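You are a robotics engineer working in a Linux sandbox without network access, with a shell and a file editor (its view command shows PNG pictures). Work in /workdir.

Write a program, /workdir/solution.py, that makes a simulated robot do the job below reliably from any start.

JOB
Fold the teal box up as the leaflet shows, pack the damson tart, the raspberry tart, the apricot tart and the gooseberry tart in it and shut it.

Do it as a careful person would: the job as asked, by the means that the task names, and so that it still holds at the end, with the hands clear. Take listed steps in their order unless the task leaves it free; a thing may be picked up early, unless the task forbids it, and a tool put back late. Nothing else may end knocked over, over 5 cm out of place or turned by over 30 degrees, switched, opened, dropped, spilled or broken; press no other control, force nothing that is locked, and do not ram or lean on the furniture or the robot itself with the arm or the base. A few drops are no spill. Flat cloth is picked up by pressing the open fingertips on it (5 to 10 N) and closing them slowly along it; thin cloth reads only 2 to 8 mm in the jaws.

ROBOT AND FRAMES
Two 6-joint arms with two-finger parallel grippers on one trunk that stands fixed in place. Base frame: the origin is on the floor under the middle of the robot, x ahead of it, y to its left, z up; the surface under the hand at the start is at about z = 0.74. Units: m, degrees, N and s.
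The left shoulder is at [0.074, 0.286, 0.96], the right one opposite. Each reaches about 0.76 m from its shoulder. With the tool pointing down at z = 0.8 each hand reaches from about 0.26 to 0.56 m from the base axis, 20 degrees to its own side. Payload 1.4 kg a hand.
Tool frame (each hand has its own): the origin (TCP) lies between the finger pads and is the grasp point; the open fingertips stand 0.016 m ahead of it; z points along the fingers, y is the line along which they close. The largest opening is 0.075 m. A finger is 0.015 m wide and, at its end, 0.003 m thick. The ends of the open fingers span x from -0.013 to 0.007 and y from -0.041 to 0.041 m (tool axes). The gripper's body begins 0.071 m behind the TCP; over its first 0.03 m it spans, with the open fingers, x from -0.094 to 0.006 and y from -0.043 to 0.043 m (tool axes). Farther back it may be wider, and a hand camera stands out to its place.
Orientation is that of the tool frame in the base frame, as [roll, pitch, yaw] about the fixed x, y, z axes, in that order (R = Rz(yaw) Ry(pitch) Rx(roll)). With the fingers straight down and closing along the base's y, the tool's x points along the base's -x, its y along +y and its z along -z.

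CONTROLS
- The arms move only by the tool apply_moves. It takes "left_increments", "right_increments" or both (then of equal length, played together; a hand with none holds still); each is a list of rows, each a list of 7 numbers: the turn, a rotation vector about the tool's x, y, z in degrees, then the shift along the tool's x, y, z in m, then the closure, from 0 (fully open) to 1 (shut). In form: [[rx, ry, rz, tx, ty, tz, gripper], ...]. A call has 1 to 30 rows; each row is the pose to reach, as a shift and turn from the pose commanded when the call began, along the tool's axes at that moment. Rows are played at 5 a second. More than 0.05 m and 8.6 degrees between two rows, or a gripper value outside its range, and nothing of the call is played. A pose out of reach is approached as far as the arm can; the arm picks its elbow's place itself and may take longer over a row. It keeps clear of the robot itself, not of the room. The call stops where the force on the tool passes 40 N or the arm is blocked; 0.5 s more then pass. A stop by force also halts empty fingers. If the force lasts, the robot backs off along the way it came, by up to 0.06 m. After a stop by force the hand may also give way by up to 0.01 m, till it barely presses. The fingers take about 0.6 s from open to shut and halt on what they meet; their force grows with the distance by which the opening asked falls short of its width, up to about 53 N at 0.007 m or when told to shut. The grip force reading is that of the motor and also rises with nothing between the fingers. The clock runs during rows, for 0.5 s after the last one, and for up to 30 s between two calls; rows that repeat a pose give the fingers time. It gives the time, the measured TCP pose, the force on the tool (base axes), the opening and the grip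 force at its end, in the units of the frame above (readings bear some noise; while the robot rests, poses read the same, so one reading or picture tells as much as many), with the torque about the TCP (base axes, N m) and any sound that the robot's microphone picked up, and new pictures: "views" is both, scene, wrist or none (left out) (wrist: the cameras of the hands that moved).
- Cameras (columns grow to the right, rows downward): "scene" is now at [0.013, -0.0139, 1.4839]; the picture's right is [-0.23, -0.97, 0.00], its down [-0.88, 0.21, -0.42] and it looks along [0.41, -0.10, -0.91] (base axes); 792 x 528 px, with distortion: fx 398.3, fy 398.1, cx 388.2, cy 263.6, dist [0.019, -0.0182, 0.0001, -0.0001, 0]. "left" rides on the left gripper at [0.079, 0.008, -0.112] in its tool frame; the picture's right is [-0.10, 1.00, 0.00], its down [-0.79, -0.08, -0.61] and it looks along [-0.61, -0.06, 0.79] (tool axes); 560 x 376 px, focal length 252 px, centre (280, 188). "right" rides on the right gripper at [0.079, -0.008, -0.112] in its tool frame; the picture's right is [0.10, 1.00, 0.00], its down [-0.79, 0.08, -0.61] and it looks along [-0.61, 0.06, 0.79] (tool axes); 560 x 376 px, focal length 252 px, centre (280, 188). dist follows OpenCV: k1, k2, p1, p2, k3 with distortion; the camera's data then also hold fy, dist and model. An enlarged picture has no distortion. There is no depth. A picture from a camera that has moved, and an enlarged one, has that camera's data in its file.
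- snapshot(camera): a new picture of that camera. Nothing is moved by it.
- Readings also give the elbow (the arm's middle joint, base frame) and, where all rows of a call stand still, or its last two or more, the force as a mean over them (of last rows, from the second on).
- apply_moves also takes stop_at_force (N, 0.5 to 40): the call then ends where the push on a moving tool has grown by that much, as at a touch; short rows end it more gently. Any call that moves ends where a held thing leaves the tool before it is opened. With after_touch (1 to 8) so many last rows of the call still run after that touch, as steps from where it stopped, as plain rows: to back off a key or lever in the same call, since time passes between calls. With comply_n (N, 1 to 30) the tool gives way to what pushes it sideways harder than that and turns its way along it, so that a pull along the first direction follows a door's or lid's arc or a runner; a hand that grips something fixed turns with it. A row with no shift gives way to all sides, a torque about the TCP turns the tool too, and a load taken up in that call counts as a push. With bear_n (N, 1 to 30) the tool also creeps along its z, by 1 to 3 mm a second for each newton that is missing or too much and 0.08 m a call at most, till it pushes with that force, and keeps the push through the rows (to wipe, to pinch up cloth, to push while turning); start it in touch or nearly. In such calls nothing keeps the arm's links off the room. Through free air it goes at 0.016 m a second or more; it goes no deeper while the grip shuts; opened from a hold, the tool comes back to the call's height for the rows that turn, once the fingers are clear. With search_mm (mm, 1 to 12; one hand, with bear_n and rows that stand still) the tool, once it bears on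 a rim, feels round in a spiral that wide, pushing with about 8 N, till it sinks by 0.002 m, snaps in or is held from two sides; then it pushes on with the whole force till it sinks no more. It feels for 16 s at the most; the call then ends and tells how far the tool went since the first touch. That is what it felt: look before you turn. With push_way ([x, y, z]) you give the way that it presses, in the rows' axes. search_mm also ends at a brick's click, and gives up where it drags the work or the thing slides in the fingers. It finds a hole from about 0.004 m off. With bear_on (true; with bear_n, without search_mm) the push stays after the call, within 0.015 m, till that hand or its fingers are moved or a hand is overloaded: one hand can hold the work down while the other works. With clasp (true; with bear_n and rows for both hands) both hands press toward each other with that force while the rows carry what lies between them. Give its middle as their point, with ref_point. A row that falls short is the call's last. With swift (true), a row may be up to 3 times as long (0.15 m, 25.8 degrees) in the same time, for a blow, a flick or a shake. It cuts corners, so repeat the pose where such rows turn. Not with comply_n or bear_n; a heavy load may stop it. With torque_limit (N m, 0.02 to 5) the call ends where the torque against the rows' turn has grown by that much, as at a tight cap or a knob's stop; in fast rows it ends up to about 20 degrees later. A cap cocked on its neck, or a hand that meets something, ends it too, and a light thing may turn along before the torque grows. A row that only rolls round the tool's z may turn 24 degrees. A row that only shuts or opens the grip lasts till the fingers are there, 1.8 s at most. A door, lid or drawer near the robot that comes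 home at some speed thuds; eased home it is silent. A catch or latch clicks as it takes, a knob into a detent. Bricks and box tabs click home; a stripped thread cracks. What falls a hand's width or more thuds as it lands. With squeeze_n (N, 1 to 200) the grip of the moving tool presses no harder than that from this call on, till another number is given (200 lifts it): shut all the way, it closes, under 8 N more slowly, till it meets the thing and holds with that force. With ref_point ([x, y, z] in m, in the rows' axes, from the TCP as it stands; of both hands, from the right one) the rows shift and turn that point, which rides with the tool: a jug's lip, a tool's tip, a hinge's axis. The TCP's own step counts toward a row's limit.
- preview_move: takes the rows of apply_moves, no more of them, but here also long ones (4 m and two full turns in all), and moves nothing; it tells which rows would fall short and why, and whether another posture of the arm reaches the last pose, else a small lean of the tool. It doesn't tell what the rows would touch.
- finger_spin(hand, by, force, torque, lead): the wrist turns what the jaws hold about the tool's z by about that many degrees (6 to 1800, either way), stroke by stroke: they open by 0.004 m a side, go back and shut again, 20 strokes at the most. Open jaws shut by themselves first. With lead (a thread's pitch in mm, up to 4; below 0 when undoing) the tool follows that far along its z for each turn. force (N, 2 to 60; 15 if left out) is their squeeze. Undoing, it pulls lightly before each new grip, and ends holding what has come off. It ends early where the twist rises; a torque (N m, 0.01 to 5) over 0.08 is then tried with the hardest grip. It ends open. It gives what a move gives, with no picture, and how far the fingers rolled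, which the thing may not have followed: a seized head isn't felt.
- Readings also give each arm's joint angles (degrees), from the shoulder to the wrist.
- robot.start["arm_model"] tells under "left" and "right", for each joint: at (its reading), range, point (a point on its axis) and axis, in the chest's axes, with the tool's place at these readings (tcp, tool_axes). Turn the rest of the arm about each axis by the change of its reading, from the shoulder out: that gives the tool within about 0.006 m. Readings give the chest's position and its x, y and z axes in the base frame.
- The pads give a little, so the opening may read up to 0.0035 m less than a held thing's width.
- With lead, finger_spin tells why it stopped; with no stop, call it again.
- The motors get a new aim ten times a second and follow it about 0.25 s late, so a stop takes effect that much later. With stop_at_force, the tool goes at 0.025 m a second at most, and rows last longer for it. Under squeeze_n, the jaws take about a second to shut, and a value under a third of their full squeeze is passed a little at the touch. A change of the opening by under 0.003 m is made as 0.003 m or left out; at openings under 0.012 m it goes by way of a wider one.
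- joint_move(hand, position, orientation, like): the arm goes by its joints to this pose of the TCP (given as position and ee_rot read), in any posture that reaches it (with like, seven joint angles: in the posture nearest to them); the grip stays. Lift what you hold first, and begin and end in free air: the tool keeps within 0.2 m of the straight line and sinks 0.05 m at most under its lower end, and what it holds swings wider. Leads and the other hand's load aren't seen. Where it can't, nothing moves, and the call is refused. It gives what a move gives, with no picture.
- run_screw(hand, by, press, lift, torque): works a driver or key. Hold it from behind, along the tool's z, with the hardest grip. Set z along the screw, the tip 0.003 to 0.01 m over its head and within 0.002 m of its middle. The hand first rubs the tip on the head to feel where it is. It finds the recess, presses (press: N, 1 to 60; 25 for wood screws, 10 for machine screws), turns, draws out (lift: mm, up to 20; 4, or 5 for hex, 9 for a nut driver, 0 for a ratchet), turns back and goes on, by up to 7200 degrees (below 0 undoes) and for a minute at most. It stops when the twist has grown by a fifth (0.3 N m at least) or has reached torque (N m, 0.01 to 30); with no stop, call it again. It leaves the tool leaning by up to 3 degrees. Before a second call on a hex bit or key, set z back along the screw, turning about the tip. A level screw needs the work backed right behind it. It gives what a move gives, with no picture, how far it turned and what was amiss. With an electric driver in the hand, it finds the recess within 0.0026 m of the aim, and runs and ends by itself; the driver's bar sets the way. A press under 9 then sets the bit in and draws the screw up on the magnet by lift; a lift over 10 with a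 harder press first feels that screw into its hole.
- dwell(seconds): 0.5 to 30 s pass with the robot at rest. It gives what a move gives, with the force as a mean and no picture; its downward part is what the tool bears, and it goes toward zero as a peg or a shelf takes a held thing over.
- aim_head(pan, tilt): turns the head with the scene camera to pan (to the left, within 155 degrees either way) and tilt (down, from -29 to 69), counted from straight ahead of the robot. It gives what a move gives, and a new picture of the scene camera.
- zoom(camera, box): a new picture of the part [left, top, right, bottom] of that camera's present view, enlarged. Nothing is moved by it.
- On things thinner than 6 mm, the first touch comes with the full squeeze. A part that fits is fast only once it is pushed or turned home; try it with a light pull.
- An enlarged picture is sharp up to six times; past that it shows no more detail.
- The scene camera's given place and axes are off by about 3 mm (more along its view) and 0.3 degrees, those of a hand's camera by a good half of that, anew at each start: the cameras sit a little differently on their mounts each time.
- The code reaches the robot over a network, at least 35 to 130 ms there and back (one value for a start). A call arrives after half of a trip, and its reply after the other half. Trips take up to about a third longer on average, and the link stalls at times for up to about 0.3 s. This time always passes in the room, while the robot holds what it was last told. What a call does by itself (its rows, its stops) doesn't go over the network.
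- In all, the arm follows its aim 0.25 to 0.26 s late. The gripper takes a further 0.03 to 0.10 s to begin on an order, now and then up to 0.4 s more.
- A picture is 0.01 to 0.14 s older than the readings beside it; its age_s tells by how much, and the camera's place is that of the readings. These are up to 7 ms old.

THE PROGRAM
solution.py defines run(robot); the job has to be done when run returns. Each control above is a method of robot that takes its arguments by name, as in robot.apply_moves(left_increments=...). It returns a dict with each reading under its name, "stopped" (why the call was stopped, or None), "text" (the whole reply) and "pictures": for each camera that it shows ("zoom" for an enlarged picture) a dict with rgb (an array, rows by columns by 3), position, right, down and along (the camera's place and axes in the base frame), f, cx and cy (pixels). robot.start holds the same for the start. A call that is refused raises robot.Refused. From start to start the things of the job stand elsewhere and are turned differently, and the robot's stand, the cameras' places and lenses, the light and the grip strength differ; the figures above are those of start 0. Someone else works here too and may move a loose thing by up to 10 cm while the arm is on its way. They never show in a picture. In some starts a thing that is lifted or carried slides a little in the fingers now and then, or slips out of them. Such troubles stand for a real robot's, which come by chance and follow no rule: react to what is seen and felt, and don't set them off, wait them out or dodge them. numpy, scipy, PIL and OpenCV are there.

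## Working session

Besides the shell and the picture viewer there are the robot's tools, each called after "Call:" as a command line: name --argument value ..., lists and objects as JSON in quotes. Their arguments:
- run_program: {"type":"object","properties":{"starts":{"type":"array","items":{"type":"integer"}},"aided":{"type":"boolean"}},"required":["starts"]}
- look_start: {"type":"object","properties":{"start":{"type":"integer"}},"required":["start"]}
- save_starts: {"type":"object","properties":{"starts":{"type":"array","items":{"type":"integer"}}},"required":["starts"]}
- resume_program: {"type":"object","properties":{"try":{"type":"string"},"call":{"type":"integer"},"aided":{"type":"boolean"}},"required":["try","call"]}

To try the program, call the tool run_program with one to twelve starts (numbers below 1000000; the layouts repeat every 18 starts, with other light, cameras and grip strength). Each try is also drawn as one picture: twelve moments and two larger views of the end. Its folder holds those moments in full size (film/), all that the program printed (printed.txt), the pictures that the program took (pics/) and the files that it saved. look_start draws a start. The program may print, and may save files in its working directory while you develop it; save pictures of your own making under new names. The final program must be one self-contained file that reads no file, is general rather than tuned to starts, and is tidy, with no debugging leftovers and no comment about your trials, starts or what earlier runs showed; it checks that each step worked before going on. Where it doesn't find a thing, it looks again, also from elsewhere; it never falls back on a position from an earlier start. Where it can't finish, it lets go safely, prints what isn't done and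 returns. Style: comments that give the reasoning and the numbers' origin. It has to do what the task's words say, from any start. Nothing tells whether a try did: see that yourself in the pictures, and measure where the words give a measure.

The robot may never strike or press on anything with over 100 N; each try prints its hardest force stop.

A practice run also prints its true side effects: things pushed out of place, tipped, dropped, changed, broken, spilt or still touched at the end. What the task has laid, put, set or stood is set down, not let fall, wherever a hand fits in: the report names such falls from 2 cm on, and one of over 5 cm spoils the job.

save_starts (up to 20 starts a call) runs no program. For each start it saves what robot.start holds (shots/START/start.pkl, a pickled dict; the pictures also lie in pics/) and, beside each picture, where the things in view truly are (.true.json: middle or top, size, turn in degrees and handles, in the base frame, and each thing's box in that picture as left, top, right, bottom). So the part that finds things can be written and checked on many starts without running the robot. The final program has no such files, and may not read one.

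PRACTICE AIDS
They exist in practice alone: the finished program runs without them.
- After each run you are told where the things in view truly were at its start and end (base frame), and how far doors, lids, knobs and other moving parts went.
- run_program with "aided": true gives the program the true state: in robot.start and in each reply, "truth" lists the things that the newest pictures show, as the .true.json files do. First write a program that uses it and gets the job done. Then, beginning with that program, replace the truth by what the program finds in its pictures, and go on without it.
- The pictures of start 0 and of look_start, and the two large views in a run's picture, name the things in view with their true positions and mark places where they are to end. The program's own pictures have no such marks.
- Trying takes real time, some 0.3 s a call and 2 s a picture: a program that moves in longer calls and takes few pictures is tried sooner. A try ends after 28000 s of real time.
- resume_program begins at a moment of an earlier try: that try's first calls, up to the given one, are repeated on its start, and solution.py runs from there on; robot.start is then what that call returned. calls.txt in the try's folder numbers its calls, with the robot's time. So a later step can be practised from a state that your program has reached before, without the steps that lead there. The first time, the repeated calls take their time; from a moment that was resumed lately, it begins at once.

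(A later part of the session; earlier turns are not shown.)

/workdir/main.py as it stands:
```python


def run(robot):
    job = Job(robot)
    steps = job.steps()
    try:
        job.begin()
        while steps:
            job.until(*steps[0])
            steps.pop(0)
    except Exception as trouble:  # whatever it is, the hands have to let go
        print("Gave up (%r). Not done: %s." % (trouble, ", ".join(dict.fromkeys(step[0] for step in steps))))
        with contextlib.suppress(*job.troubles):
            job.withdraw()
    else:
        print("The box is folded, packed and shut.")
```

```bash
cd /workdir && ls && wc -l core.py model.py sight.py paths.py steps.py main.py && cat steps.py
```

```text
collect.py
core.py
dev.py
exp.py
exp0.py
exp_lift.py
exp_pinch.py
grip_exp.py
keep
lib0.py
lib1.py
lift_exp.py
log.pkl
main.py
model.py
paths.py
pics
runs
shots
sight.py
solution.py
start0
steps.py
tools
vis.py
   469 core.py
   113 model.py
   447 sight.py
   463 paths.py
   586 steps.py
    16 main.py
  2094 total


# ---------------------------------------------------------------- the job

# Where the box best lies for each part of the job, as (x, y, yaw): from charts of the arms' reach.
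WALLS, WINGS, PACKING = [(360, 240, 10)], [(310, 400, -25), (500, 150, 40)], [(420, 140, 15)]
DETOURS = sorted(itertools.product(range(-90, 91, 10), range(-120, 201, 20), range(-40, 41, 5)),
                 key=lambda detour: np.linalg.norm(vec(*detour) / (15, 30, 8)))
PARKED = vec(-72, 10, 80, 75, 90, 0)  # out to the side, where the head sees past the arm
GAZES = ((10, 60), (30, 56), (-15, 56))
SIGN_HEIGHT = 290.0
LOCKED = {"sideL": 89.0, "sideR": 89.0, "fearL": 90.0, "fearR": 90.0, "front": 90.0, "top": 86.0, "inner": 93.0}
LID_GUESSES = [{"back": back, "lid": lid, "flap": 70 if back + lid < 168 else 90}
               for back in (50, *range(26, 91, 8)) for lid in (50, *range(-2, 95, 3))]


def along(outline, spacing):
    return np.vstack([np.linspace(a, b, int(np.linalg.norm(b - a) / spacing) + 2) for a, b in zip(outline, np.roll(outline, -1, 0))])


def depth_in(outline, place):
    return cv2.pointPolygonTest(np.float32(outline[:, :2]), tuple(map(float, place[:2])), True)


def onward(arm, ways):
    """A path from that point on at which the hand is."""
    return ways[np.argmin([np.linalg.norm(difference(way.tool, arm.tool)) for way in ways]):]


def merit(plans):
    return min(plan.merit for plan in plans) if plans else -np.inf


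class Job:
    def __init__(self, robot):
        self.rig, self.troubles = Rig(robot), (Failed, robot.Refused)
        self.left, self.right, self.head = self.rig.left, self.rig.right, Head(self.rig)
        self.box, self.angles, self.guesses = None, dict.fromkeys(PANELS, 0.0), []
        self.table, self.boards, self.signs, self.tarts = None, [], [], {}
        self.map, self.things, self.pressed = None, np.zeros((0, 3)), False
        self.rolls = {name: itertools.cycle((0, 0.9, -0.7, 1.7)) for name in PANELS}

    # ------------------------------------------------------------ looking

    def look(self):
        """Find the box, its panels' angles and what stands round it anew, with the arms out of the way."""
        self.park(self.left)
        self.park(self.right)
        for attempt, gaze in enumerate(GAZES[:1] + GAZES):
            self.head.aim(gaze)
            wide = self.head.view()
            self.map = TableMap(wide)
            # The box is sought in the shape that it should have, and in that of the first guess at another.
            shapes = [{**self.angles, **guess} for guess in [{}] + self.guesses[:1]]
            if all(found := [self.map.find_box(shape, None if attempt else self.box) for shape in shapes]):
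                view = self.head.view(np.vstack([self.map.teal_patch(), found[0](card_points(self.angles))]))
                view.whole = wide
                score, box, angles = max((sight_box(view, box, self.angles, self.guesses) for box in (self.box, *found) if box),
                                         key=lambda seen: seen[0])
                if score > (0.55 if attempt else 0.75):  # a right fit finds nine tenths of the borders, a wrong one a third
                    self.box, self.angles, self.guesses = box, {**angles, **(LOCKED if angles["front"] > 80 else {})}, []
                    self.table, boards, self.signs = self.map.survey(box, angles, self.table)
                    # A shadow beside the board would add to it, so its outline is kept while all of that is still dark.
                    self.boards = [next((old for old in self.boards if min(depth_in(new, point) for point in old) > -9), new)
                                   for new in boards]
                    self.tarts = {name: place for name in FILLINGS if (place := self.find_tart(wide, name)) is not None}
                    return self.take_stock()
            self.guesses = self.guesses or [{name: a} for name in PANELS if self.angles[name] > 5 for a in range(0, 121, 4)]
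        raise Failed("the box is not to be seen")

    def find_tart(self, view, name, near=None):
        """A tart's place, in the box, on the board or on the table; None if the picture doesn't show it."""
        place = vec(430, 0, TABLE + BOARD) if near is None else near
        for reach, cell in ((480, 2.0) if near is None else (30, 1.0), (12, 0.7)):
            place, score = find_tart(view, name, place, reach, cell, self.table)
            inside = np.abs(self.box.local(place)[:2]).max() < SIDE_CREASE
            # One whose middle is off the board by less than its radius leans on the board's edge.
            over = max((depth_in(board, place) for board in self.boards), default=-np.inf)
            place[2] = TABLE + (CARD if inside else np.interp(over, (-26, -16, 4), (0, BOARD / 2, BOARD)))
        return place if score > 0.35 else None  # a tart scores 0.55 or more, anything else about 0.2

    def hand_picture(self, arm):
        self.rig.wait(0.5)  # the picture is older than the readings
        return self.rig.zoom(arm.name, (0, 0), self.rig.robot.start["pictures"][arm.name]["rgb"].shape[1::-1])

    def hand_view(self, arm):
        picture = self.hand_picture(arm)
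        return View(picture, arm.tool * arm.mount)

    def seek(self, name):
        """Look from several sides, with the hands' cameras, for a tart that the head doesn't see."""
        for arm in (self.right, self.left):
            for tool in self.viewpoints(arm, 5):
                if name not in self.tarts:
                    self.go(arm, Way(tool, FULL_OPENING))
                    if (place := self.find_tart(self.hand_view(arm), name)) is not None:
                        self.tarts[name] = place
            self.park(arm)
        if name not in self.tarts:
            raise Failed("the %s tart is not to be seen" % name)

    def box_moved(self):
        return TableMap(self.head.view(self.box(card_points(self.angles)), 60)).astray(self.box, self.angles, self.map) > 500

    def take_stock(self):
        """Points on all that stands round the box. A sign is taken for a wall on its foot, though it leans back."""
        things = [TART_SKIN + place for name, place in self.tarts.items() if not self.is_packed(name)]
        things += [along(board, 8) + BOARD * EZ for board in self.boards]
        things += [along(sign, 20) + height * EZ for sign in self.signs for height in np.arange(0, SIGN_HEIGHT, 20)]
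        things = np.vstack(things + [np.zeros((0, 3))])
        self.things = things[things[:, 0] < 760]

    def is_packed(self, name):
        """Whether a tart stands in one quarter of the box, clear of where the wings and the flap will come down."""
        return name in self.tarts and np.abs(self.box.local(self.tarts[name]) - SPOTS).max(1).min() < 12

    def expect(self, **angles):
        """Note the angle at which a panel should come to rest. The next look searches all others as well."""
        self.angles.update(angles)
        self.guesses = [{name: a} for name in angles for a in range(0, 125, 2)]

    def viewpoints(self, arm, count):
        """Poses from which a hand sees the blank, chosen to tell the most about the arm's errors."""
        random, points, found = np.random.default_rng(0), self.obstacles(), []
        for _ in range(4000):
            # The camera sees best 22 degrees off the tool's axis, just past the fingertips.
            target, distance = self.box((0, random.uniform(-90, 150), 0)), random.uniform(230, 400)
            R = turn((*random.normal(0, 28, 2), 0)) @ turn(random.uniform(-120, 120) * EZ) @ axes(-EZ, -EX)
            tool = placed(target, R, vec(79, 0, -112) + distance * vec(-0.37, 0, 0.93))
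            if (len(found) < 250 and R[2, 0] * 0.37 - R[2, 2] * 0.93 > 0.6 and tool(TIP)[2] > TABLE + 70
                    and arm.margin(Way(tool)) > 6 and self.rig.clearance(arm, tool, FULL_OPENING, points) > 50):
                q = arm.joints(tool)
                # A turn of each joint, and a shift of the foot, move the tool so.
                slopes = np.c_[np.stack([difference(arm.pose(q + change), tool) for change in np.eye(6)], 1), np.eye(6, 3)]
                slopes /= VIEW_NOISE[:, None] * (distance / 250) ** 2
                found.append((q, slopes.T @ slopes))
        certainty, chosen = np.diag(ERROR_SPREAD[:9] ** -2.0), []
        while found and len(chosen) < count:
            q, gain = found.pop(int(np.argmax([np.linalg.slogdet(certainty + gain)[1] for _, gain in found])))
            certainty = certainty + gain
            chosen.append(q)
        tour = [arm.q]
        while chosen:
            tour.append(chosen.pop(int(np.argmin([np.abs(q - tour[-1]).max() for q in chosen]))))
        return [arm.pose(q) for q in tour[1:]]

    def calibrate(self, arm):
        """Learn where a hand truly is, from its own camera's views of the flat blank."""
        box, shots = self.box, []
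        for tool in self.viewpoints(arm, 12):
            self.go(arm, Way(tool, FULL_OPENING))
            picture = self.hand_picture(arm)
            shots.append((arm.q, picture))
        self.look()
        if len(shots) < 8 or np.abs(difference(self.box, box)).max() > 2:
            raise Failed("the blank was moved meanwhile")
        arm.calibrated = fit_arm(arm, shots, box) >= 0.7 * len(shots)
        if not arm.calibrated:
            arm.correct(USUAL_ERROR)
        arm.take(self.rig.reply)
        arm.settle()
        self.rig.sync(arm)

    # ------------------------------------------------------------ getting about

    def obstacles(self):
        return np.vstack([self.things, self.box(card_points(self.angles))]) if self.box else self.things

    def go(self, arm, way):
        arm.parked = False
        self.rig.travel(arm, way.tool, way.opening, self.obstacles())

    def park(self, arm):
        if not arm.parked:
            self.go(arm, Way(arm.pose(PARKED), arm.way.opening))
            self.rig.sync(arm)
            arm.parked = True

    def approach(self, plan):
        """Go to where a path begins, and see that nobody has moved the box meanwhile. Gives the arm and the other legs."""
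        self.go(plan.arm, plan.legs[0][0])
        if self.box_moved():
            raise Failed("the box has been moved")
        self.rig.tried.append(plan.legs[1][0].tool)
        return plan.arm, *plan.legs[1:]

    def reach(self, arm, ways, **options):
        """A leg on which the hand should meet nothing hard."""
        if self.rig.move(arm, ways, **options):
            raise Failed("the %s hand met something" % arm.name)

    def withdraw(self):
        """Ease off, let go and draw each hand back along its fingers."""
        for arm in (self.right, self.left):
            if arm.tool(TIP)[2] < TABLE + 200 and not arm.parked:
                tool, opening = arm.tool, min(arm.opening + 16, FULL_OPENING)
                self.rig.move(arm, [Way(tool)])
                self.rig.jaws(arm, opening)
                self.rig.move(arm, [way for back in (20, 45) if arm.margin(way := backed_off(Way(tool, opening), back)) > -1], step=12)

    def attempt(self, what, act, *details):
        """Whether an act ran its course. If not, the hands are drawn back."""
        try:
            act(*details)
            return True
        except self.troubles as trouble:
            print("%s: %s" % (what, trouble))
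            with contextlib.suppress(*self.troubles):
                self.withdraw()
            return False

    def until(self, what, done, act, *details, tries=12):
        """Act until a new look shows the thing done."""
        self.rig.tried = []
        for _ in range(tries):
            if done():
                return
            self.attempt(what, act, *details)
            if not any(self.attempt(what, self.look) for _ in range(3)):
                raise Failed(what)
        if not done():
            raise Failed(what)

    # ------------------------------------------------------------ placing the box

    def choose(self, box, lots, least):
        """The best plan from a lot of paths, for the box at a place, or from each of two lots for two hands at once."""
        def plans(lot, *other):
            return lot.plans(self.rig, box, self.things, least, *other)

        alone, best = list(itertools.islice(plans(lots[-1]), 1)), []
        if len(lots) == 1 or not alone:
            return alone
        for first in plans(lots[0]):
            if merit([first] + alone) <= merit(best):
                break
            if second := next(plans(lots[1], first.arm.bulk_at(first.legs[-1][-1].tool)), None):
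                best = max(best, [first, second], key=merit)
        return best

    def footing(self, box):
        """How well the table bears the base, and the lid once its turn has come, where the head sees them."""
        near = -55 if self.angles["back"] > 20 and self.angles["wingR"] < 81 else -75  # the far wing is bent on the far side
        borne = [(x, y, 0) for x in (near, 75) for y in (-75, FLAP_CREASE if self.angles["bearL"] > 60 else 75)]
        return box(borne)[:, 0].min() - max(self.table[0][0], STAND - 5)

    def free_room(self):
        """A function that tells how far the box at a place, with its lid laid down, is from all else."""
        card = card_points({**self.angles, "back": 0, "lid": 0})
        things = cKDTree(np.vstack([self.things[:, :2], (9000, 0)]))
        return lambda box: things.query(box(card)[:, :2], distance_upper_bound=50)[0].min()

    def grips(self):
        """The kinds of paths by which the box can be slid by a wall."""
        return [hauling, carrying] if self.angles["front"] > 80 else [carrying]

    def place_for(self, stations, lots):
        """The best of the free places near some stations from which the paths can be followed, and its merit.

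        A hand has to reach a wall there, too. Without stations, it is a place at half the arms' reach where the box
        is turned as it is now.
        """
        room, best = self.free_room(), (-np.inf, None, -np.inf)
        holds = [paths(self.angles, [Frame()]) for paths in self.grips() if stations]
        for rank, station in enumerate(stations or [(410, max(self.box.p[1], 180), self.box.yaw)]):
            count = 0
            for detour in (detour for detour in DETOURS if stations or not detour[2]):
                if count >= (5 if best[2] > 2.5 else 25) or best[0] > 4.5:
                    break
                x, y, yaw = vec(*station) + detour
                box = level(x, y, TABLE, yaw)
                if (self.footing(box) > 5 and room(box) > 15 and (plans := self.choose(box, lots, 3))
                        and (not holds or any(self.choose(box, [lot], 1.5) for lot in holds))):
< truncated lines 308-332 >
...e box has changed its shape on the way")
        if here := self.choose(self.box, lots, 0):
            return here
        raise Failed("there is no place where the hands can get at the box")

    def shift(self, goal, paths, slide):
        """Slide the box toward a place, round what is in the way, as far as one grip reaches. Tells whether it could."""
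        room, middle = self.free_room(), self.box.toward(goal, 0.5)
        routes = [[a.toward(b, t) for a, b in ((self.box, via), (via, goal)) for t in np.linspace(0.2, 1, 5)]
                  for via in (middle, Frame(self.box.p, goal.R), Frame(goal.p, self.box.R), middle + 50 * EY, middle + -40 * EX)]
        for count in (10, 7, 5, 3):
            for route in sorted(routes, key=lambda route: -min(*map(room, route), 12)):
                poses = [self.box.inverse() * pose for pose in [self.box] + route[:count]]
                if (np.abs(difference(poses[-1], Frame())).max() > 1 and min(map(room, route[:count])) > min(room(self.box), 6) - 2
                        and (plans := self.choose(self.box, [paths(self.angles, poses)], 1))):
                    if self.angles["front"] < 80:
                        self.guesses = [{name: a} for name in ("sideL", "sideR") for a in range(0, 125, 2)]
                    slide(*plans)
                    self.box = route[count - 1]
                    return True
        return False

    def drag(self, plan):
        arm, slide, away = self.approach(plan)
        self.reach(arm, slide[:1], step=8, squeeze_n=15)
        self.rig.move(arm, slide[1:], step=12)
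        self.rig.move(arm, away)

    def grip_card(self, arm, around, squeeze):
        self.reach(arm, around, step=10, squeeze_n=squeeze)
        self.rig.jaws(arm, 0, rows=1)
        if arm.opening < 0.8:  # on the card the jaws read 2 mm
            raise Failed("the %s hand missed the card" % arm.name)

    def handle(self, plan, seconds=0, squeeze=30):
        """Grip the card, go out along a path, stay there while the crease takes a set, come back and let go."""
        arm, around, out, back, away = self.approach(plan)
        self.grip_card(arm, around, squeeze)
        self.rig.move(arm, out[:1], step=4, holding=True)  # the jaws are slow to follow a panel that turns in them
        if self.rig.move(arm, out[1:], step=18, holding=True):
            back = onward(arm, back)
        elif seconds:
            self.rig.wait(seconds)
        self.rig.move(arm, back, holding=True)
        self.rig.jaws(arm, away[0].opening, rows=2)
        self.rig.move(arm, away)

    # ------------------------------------------------------------ folding

    def pinch(self, name):
        plan, = self.arrange(WALLS, pinching(name, self.angles))
        rig, (arm, press, touch, stroke, release, away) = self.rig, self.approach(plan)
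        self.expect(**{name: 16.0})
        # Both fingers bear only within a degree of roll, so each new try has another. Far out, the arm's links bend.
        roll, deeper = next(self.rolls[name]) + 0.6 * name.endswith("R"), 0.0

        def amended(way, opening=None):
            R = way.tool.R @ turn(-roll * np.sign(way.at[1]) * EX)
            return Way(placed(way.tool(way.at) - deeper * EZ, R, way.at), way.opening if opening is None else opening, way.force, way.at)

        # Close to the robot the arm is stiff, so that a small error in height takes much of the press.
        for tries in (3, 2, 1, 0):
            stop = rig.move(arm, map(amended, press), step=5, squeeze_n=17)
            if not tries or not stop and arm.force[2] > 24:
                break
            rig.move(arm, [amended(press[0]), plan.legs[0][0]], step=5)
            deeper += -0.7 if stop else 1.0
        rig.move(arm, [amended(touch[0])] * 2, step=8)
        rig.jaws(arm, 0, rows=1)
        rig.move(arm, [amended(way, 0) for way in stroke + stroke[-1:]])
        arm.way.opening = stroke[-1].opening
        rig.move(arm, release * 2, step=10)
        rig.move(arm, away, step=15)

    def bend(self, name, stations, steadied=False):
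        """Bend a panel; the right hand may steady the box meanwhile, where the table alone would let it turn."""
        lots = [pressing(self.angles, 6, "right"), bending(name, self.angles, 0)] if steadied else [bending(name, self.angles)]
        plans = self.arrange(stations, *lots, content=5 if self.angles["sideL"] > 35 else -3)
        if steadied:
            self.press(plans[0])
        try:
            self.handle(plans[-1], 7)
        finally:
            self.expect(**{name: 82.0})
        if steadied:
            self.ease_off(plans[0])

    def press(self, plan):
        arm, down = self.approach(plan)
        self.rig.move(arm, down + down[-1:], step=6, squeeze_n=15)
        if arm.tool(TIP)[2] < TABLE + WALL - 5:
            raise Failed("the fingers slid off the wall")

    def ease_off(self, plan):
        self.rig.move(plan.arm, plan.legs[1][1::-1] + plan.legs[0], step=8)

    def raise_side(self, name):
        if self.angles[name] < 13:
            self.pinch(name)
        else:
            self.bend(name, WALLS)

    def turn_front_ear(self, name):
        """A side that has been knocked back is raised anew first: with its ear turned in, it can't be."""
        side = PANELS[name][0]
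        if self.angles[side] < 71 and self.angles[name] < 20:
            self.raise_side(side)
        else:
            self.bend(name, WALLS)

    def roll_front(self):
        holder, roller = self.arrange(WALLS, holding(self.angles), rolling(self.angles))
        rig, (left, around, tipped, upright) = self.rig, self.approach(holder)
        self.grip_card(left, around, 30)
        rig.move(left, upright + tipped, step=8)
        right, (hover, under, roll, close, rock, stroke, away) = roller.arm, roller.legs
        self.go(right, hover[0])
        self.reach(right, under, step=10, squeeze_n=30)
        before = {name: self.angles[name] for name in LOCKED}
        # Unless the tabs hold it, the wall springs back to 70 degrees or less.
        self.guesses = [{**before, "front": front, "top": curl / 2, "inner": curl / 2}
                        for front in (52, *range(0, 73, 4)) for curl in (110, *range(0, 131, 10))] + [LOCKED]
        self.angles.update(LOCKED)
        rig.move(left, upright, step=8)
        for way in roll:
            self.reach(right, [way], step=10)
        rig.wait(8)  # the set that the first crease takes here is what sinks the tabs
        for way in close:
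            rig.move(right, [way], step=10)
        for squeeze in (40, 53, 53):
            rig.move(right, rock, step=10, squeeze_n=squeeze)
            if right.opening < 11.5:  # the finished wall is 9.6 mm thick
                self.stroke_down(right, *stroke)
                break
        rig.jaws(right, right.opening + 7)
        rig.move(right, away)
        rig.move(left, [Way(upright[0].tool, 0)])
        rig.jaws(left, 30)
        rig.move(left, [Way(upright[0].tool + 45 * EZ)])

    def stroke_down(self, arm, high, low):
        """Under a light squeeze the pads slide down the front wall, and take the inner one along until its tabs click."""
        clicks = self.rig.clicks
        for _ in range(2):
            self.rig.jaws(arm, high.opening)
            self.rig.move(arm, [high] * 2, step=8)
            self.rig.jaws(arm, 0, squeeze_n=10)
            friction = min(2 * 0.6 * arm.grip, 26)
            self.rig.move(arm, [Way(low.tool, 0, -friction * EZ, low.at)] * 3 + [low], step=10)
            if self.rig.clicks > clicks:
                break

    def lock_front(self):
        """Roll the front wall over the ears; once it stays there, press its tabs home. If they don't click, they missed the slots."""
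        self.pressed = self.angles["front"] > 80 and not self.pressed
        if not self.pressed:
            return self.roll_front()
        plan, = self.arrange(WALLS, pressing(self.angles, 28, "left"), content=0)
        self.press(plan)
        self.ease_off(plan)

    def raise_back(self):
        plan, = self.arrange(WALLS, tipping(self.angles))
        try:
            self.handle(plan, 7, squeeze=40)
        finally:
            self.expect(back=32.0)

    # ------------------------------------------------------------ packing and shutting

    def grip_readings(self, arm, count):
        """Empty jaws read 0.1 N, give or take as much; on a tart the readings scatter by 0.45 N."""
        for _ in range(count):
            self.rig.wait(0.5)
            yield arm.grip

    def take_tart(self, arm):
        """Close on a tart until it pushes back with about 1 N, four times its weight. Tells whether it is there.

        Told a force, the jaws overshoot on pastry, so they are told ever smaller widths instead: the pads bear from
        about 49 mm on. They make no step under 3 mm, so they come to each width from a wider one.
        """
        self.rig.move(arm, [Way(arm.way.tool, TART_WIDTH + more) for more in (13, 9, 5) if TART_WIDTH + more < arm.way.opening])
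        for width in np.arange(49.4, 45.5, -0.7):
            self.rig.move(arm, [Way(arm.way.tool, width + more) for more in (3.5, 0)])
            if sum(self.grip_readings(arm, 4)) / 4 > 0.85:
                return True
        return False

    def pack(self):
        """Carry the first tart that isn't in its place yet."""
        rig, waiting = self.rig, [name for name in FILLINGS if not self.is_packed(name)]
        if waiting[0] not in self.tarts:
            self.seek(waiting[0])
        places = [self.tarts[name] for name in waiting if name in self.tarts]
        packed = [self.box.local(place) for name, place in self.tarts.items() if name not in waiting]
        plan, = self.arrange(PACKING, Packing(places, packed, self.angles), content=-2)
        arm, ((hover,), (pick,), toward, over, (put,), (away,)) = plan.arm, plan.legs
        self.go(arm, hover)
        place = self.find_tart(self.hand_view(arm), waiting[0], places[0])
        if place is None or np.linalg.norm(place - places[0]) > 12:
            raise Failed("the %s tart has been moved" % waiting[0])
        pick = Way(pick.tool + (place - places[0]))
        self.reach(arm, [pick] * 2, step=10, squeeze_n=200)
        if not self.take_tart(arm):
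            raise Failed("the %s tart isn't between the fingers" % waiting[0])
        if rig.move(arm, toward) or self.box_moved() or rig.move(arm, over):
            rig.move(arm, onward(arm, (toward + over)[::-1]))
            put, away = pick, hover
        # The robot takes so light a hold for a lost one now and then. So it is checked here, where the
        # fingertips are still above a tart that has fallen, and one that hasn't would have no way to fall.
        rig.move(arm, [Way(put.tool + (TART_HEIGHT - 1) * EZ)], step=12)
        if not any(reading > 0.5 for reading in self.grip_readings(arm, 10)):
            raise Failed("the %s tart has slipped out" % waiting[0])
        rig.move(arm, [put] * 2, step=8)
        rig.jaws(arm, away.opening)
        rig.move(arm, [away], step=12)

    def shut(self):
        """Bring the lid down, and hold it there while its creases take a set."""
        if self.angles["back"] + self.angles["lid"] > 168:  # the flap is in already
            closer, = self.arrange(PACKING, pressing(self.angles, 6, "left", 0), content=0)
            self.press(closer)
            away = closer.legs[1][0], closer.legs[0][0]
        else:
            tucker, closer = self.arrange(PACKING, tucking(self.angles), closing(self.angles), content=2)
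            self.tuck(tucker, closer)
            away = closer.legs[-1]
        self.angles, self.guesses = {**self.angles, "back": 87.5, "lid": 92.0, "flap": 90.0}, LID_GUESSES
        self.rig.wait(12)
        self.rig.move(closer.arm, away[:1], step=3)
        self.rig.move(closer.arm, away[1:])

    def tuck(self, tucker, closer):
        rig, (right, down, out, inward, off) = self.rig, self.approach(tucker)
        self.reach(right, down + down[-1:], step=8, squeeze_n=8)
        left, (hover, over, lower, home, _) = closer.arm, closer.legs
        self.go(left, hover[0])
        self.guesses = LID_GUESSES

        def check():
            """The finger comes to rest within 2 mm of its aim, unless card stands on card, which mustn't be forced."""
            if left.tool(left.way.at)[2] > left.way.tool(left.way.at)[2] + 4.5:
                rig.move(right, [backed_off(right.way, 40)])
                rig.move(left, over[:-6:-1], step=12)
                raise Failed("the lid caught on a wall")

        rig.move(left, over, step=12)
        rig.move(right, out, step=15)
        rig.move(left, lower[:1] * 2, step=8)
        check()
        rig.move(right, inward[:1], step=8)
        rig.together(lower, inward)
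        check()
        rig.move(right, off, step=10)
        rig.move(left, home, step=4)
        check()

    # ------------------------------------------------------------ the leaflet's steps

    def steps(self):
        """Each as (what is to be done, whether it is, how, details)."""
        def stands(name, least):
            return lambda: self.angles[name] > least

        steps = [("learning the %s arm" % arm.name, lambda arm=arm: arm.calibrated, self.calibrate, arm) for arm in (self.left, self.right)]
        steps += [("raising the sides", stands(name, 72), self.raise_side, name) for name in ("sideL", "sideR")]
        steps += [("turning the front ears in", stands(name, 74), self.turn_front_ear, name) for name in ("fearL", "fearR")]
        steps += [("rolling the front wall over", lambda: self.pressed and self.rig.clicks and self.angles["front"] > 80, self.lock_front)]
        steps += [("turning the back ears in", stands(name, 76), self.bend, name, WALLS, True) for name in ("bearR", "bearL")]
        steps += [("loosening the wings", stands(name, 12), self.pinch, name) for name in ("wingL", "wingR")]
        steps += [("raising the back wall", stands("back", 24), self.raise_back)]
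        steps += [("folding the wings and the flap", stands(name, least), self.bend, name, station)
                  for name, least, station in (("wingR", 81, WINGS), ("wingL", 81, WINGS), ("flap", 60, PACKING))]
        steps += [("packing the %s tart" % name, lambda count=count: all(map(self.is_packed, list(FILLINGS)[:count])), self.pack)
                  for count, name in enumerate(FILLINGS, 1)]
        return steps + [("shutting the lid", lambda: self.angles["back"] + self.angles["lid"] > 177.5 and not any(map(self.is_packed, FILLINGS)),
                         self.shut)]

    def begin(self):
        """Find the flat blank, and set the head's camera right by it."""
        self.park(self.left)
        self.park(self.right)
        for gaze in GAZES[:1] + GAZES:
            self.head.aim(gaze)
            self.box = self.head.level()
            if self.box:
                return self.look()
        raise Failed("the blank is not to be seen")
```

```bash
cd /workdir && cat main.py
```

```text
def run(robot):
    job = Job(robot)
    steps = job.steps()
    try:
        job.begin()
        while steps:
            job.until(*steps[0])
            steps.pop(0)
    except Exception as trouble:  # whatever it is, the hands have to let go
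        print("Gave up (%r). Not done: %s." % (trouble, ", ".join(dict.fromkeys(step[0] for step in steps))))
        with contextlib.suppress(*job.troubles):
            job.withdraw()
    else:
        print("The box is folded, packed and shut.")
Run 057/058 (start 25): fingertip drag works (lag 34mm). Pinch with g12 failed to yield crease, g16 ok -> try lateral push ff. Hand-cam probe: tip x exact under load (readings show -10), real tip ~1.7mm lower than TIP.
tools/build.sh [RUN CALL] embeds state for resume; tools/p.sh prints last run.
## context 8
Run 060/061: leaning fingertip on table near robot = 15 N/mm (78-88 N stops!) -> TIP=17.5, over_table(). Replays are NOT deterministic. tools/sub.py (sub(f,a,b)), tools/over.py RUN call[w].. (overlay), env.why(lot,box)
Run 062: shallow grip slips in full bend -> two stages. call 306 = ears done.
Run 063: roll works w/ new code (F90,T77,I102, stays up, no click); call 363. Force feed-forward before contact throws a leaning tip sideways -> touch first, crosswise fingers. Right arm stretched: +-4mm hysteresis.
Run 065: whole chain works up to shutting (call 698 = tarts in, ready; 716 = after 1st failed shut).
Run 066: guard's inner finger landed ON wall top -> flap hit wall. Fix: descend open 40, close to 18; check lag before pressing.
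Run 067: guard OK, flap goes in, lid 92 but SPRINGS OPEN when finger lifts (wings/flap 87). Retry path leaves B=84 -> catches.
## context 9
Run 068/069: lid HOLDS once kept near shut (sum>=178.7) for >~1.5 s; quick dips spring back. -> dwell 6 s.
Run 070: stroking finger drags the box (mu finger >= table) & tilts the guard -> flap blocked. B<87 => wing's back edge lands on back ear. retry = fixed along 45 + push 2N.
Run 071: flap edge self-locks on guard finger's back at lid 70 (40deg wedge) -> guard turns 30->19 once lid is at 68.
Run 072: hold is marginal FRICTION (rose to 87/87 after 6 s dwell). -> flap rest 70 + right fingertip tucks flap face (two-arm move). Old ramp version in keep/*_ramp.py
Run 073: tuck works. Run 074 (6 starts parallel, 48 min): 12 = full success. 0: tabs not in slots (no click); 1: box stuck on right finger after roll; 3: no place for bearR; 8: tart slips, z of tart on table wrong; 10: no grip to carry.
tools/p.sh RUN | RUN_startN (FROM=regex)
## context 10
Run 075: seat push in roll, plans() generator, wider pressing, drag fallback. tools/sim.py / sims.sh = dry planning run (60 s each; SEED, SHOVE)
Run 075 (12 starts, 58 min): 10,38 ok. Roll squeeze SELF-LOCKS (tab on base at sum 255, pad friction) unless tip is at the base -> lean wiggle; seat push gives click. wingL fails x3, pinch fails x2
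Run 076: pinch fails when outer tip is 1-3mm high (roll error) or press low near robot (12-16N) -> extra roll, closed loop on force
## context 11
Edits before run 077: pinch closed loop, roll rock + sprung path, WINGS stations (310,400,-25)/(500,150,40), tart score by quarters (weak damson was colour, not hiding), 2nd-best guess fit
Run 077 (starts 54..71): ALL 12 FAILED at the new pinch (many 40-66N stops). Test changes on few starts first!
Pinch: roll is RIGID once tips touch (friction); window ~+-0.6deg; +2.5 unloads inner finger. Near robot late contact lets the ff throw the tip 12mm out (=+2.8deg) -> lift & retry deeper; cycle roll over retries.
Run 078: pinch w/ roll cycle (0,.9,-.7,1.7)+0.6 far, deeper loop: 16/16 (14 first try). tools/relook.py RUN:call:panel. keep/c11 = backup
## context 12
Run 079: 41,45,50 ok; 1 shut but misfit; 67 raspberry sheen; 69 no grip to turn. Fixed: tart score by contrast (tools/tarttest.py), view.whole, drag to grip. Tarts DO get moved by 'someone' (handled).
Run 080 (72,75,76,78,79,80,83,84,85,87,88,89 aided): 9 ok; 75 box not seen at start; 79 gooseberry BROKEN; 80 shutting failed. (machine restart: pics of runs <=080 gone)
Run 081: head cam can be 9mm off -> level first. Tart soft: 45mm at 3N, 41 at 6N, no break by grip; closed fingers pressing on it break it.
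Run 082 (resume 080_start80@728): shut held; but lid lags 3-5deg, tucker lags 3.4mm -> flap only 91-101 (marginal). -> push ff 2.5N +2mm; retry slides out to along 85; check after home
## context 13
Run 083: a flap that lands on the wall gets spread (rest 55, 39); then the tuck push only slides the box back (friction-limited). Need F>93 as the edge passes the wall.
Run 084: harder tuck only slides the box (slips at F~100). Lid lag = box pushed 6mm forward. -> left hand opens, 2nd finger is backstop. keep/c13 = before that
Run 085: spanning tuck works (F112-120, box unmoved)
Run 086: spoiled tuck is detected (lag 7), retry works. exp in keep/exp_shut.py
Run 087: tart breaks at 33mm/11N+, not at 38.5/7N nor by push-down -> jaws limited to 42mm. begin() ok on 75
tools/final.sh builds the final file
Run 088 FINAL file unaided (keep/final1), starts 90-100,104: 12/12 say done. 91: apricot slipped, fell 4cm into place; 96 slip; 40N stops in 90,97,98
after 088: box check before the wall, no pause high up, squeeze 4
## context 15
Run 089 (final2) 8/12. runs 090-107 grip experiments: squeeze regulator erratic on tarts -> pure position grip; 'left the tool' stops are false alarms
Run 108 (dev, 115,114,109,111,116,8): new tart grip 12/12. 109: drag knocked sideR to 66 -> ears dragged in roll; 116: seat didn't slide (g37), retries make it worse; 114: tip ~3mm higher than believed (drag/bend fail)
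Arm error: the 'foot shift' is really made by the joints and saturates at 10.3 deg of elbow (layout 6 L, 16 L) -> Arm.shortfall; tool shift is constant. Use ulimit/timeouts offline (4 GB RAM)
## context 16
Run 110: tab touches base at model z=3.74 (T=68 upright). LIGHT squeeze (10) + wipe down 12mm clicks the tabs with 13N. keep/roll_lib.py = helpers; tools/l.sh prints newest run
Run 111: top's SET decides (T_eq=(1.8 sT+180-sI)/2.8); wall's edge on the pad bends only the inner crease -> wipe with small opening, hold 8 s
Run 112: small wipe radius JAMS on the raised right ear (side 86, 30N+). Keep r~37 but tip on the face (r<45 at its lowest corner)
Run 113: wipe r~37 + hold + light stroke = click. Run 114: state with sets top29/inner71 can't be recovered by wiping
Run 115: retry from top44/inner63 works (stays up)
Run 116 (dev aided 114,109,116,124,129,126,128,130,131,135,137,138): 11/12; roll fine in all (top 97). 114 failed at wings
## context 17
Run 118: foot error (shift+lean) is made by the joints at the READ angles, norm limited to ~11.5 deg (wrist near 0/180 too) -> Arm.unread. card in jaws reads 2.2, empty 0.0. keep/c17 = before
Run 120 = final3 on 139-150
Run 120: 10/12. 141 raspberry broken; 148 roll failed (top bent 157, front stayed flat); 139 side grips lost x2; 147 55N stop
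Run 122: tart grip: re-opening by 2.8mm is sometimes left out, then the jaws stall short and squeeze by themselves (5.8 s call) -> broken. (resume 120_start141@583 = at the raspberry)
```

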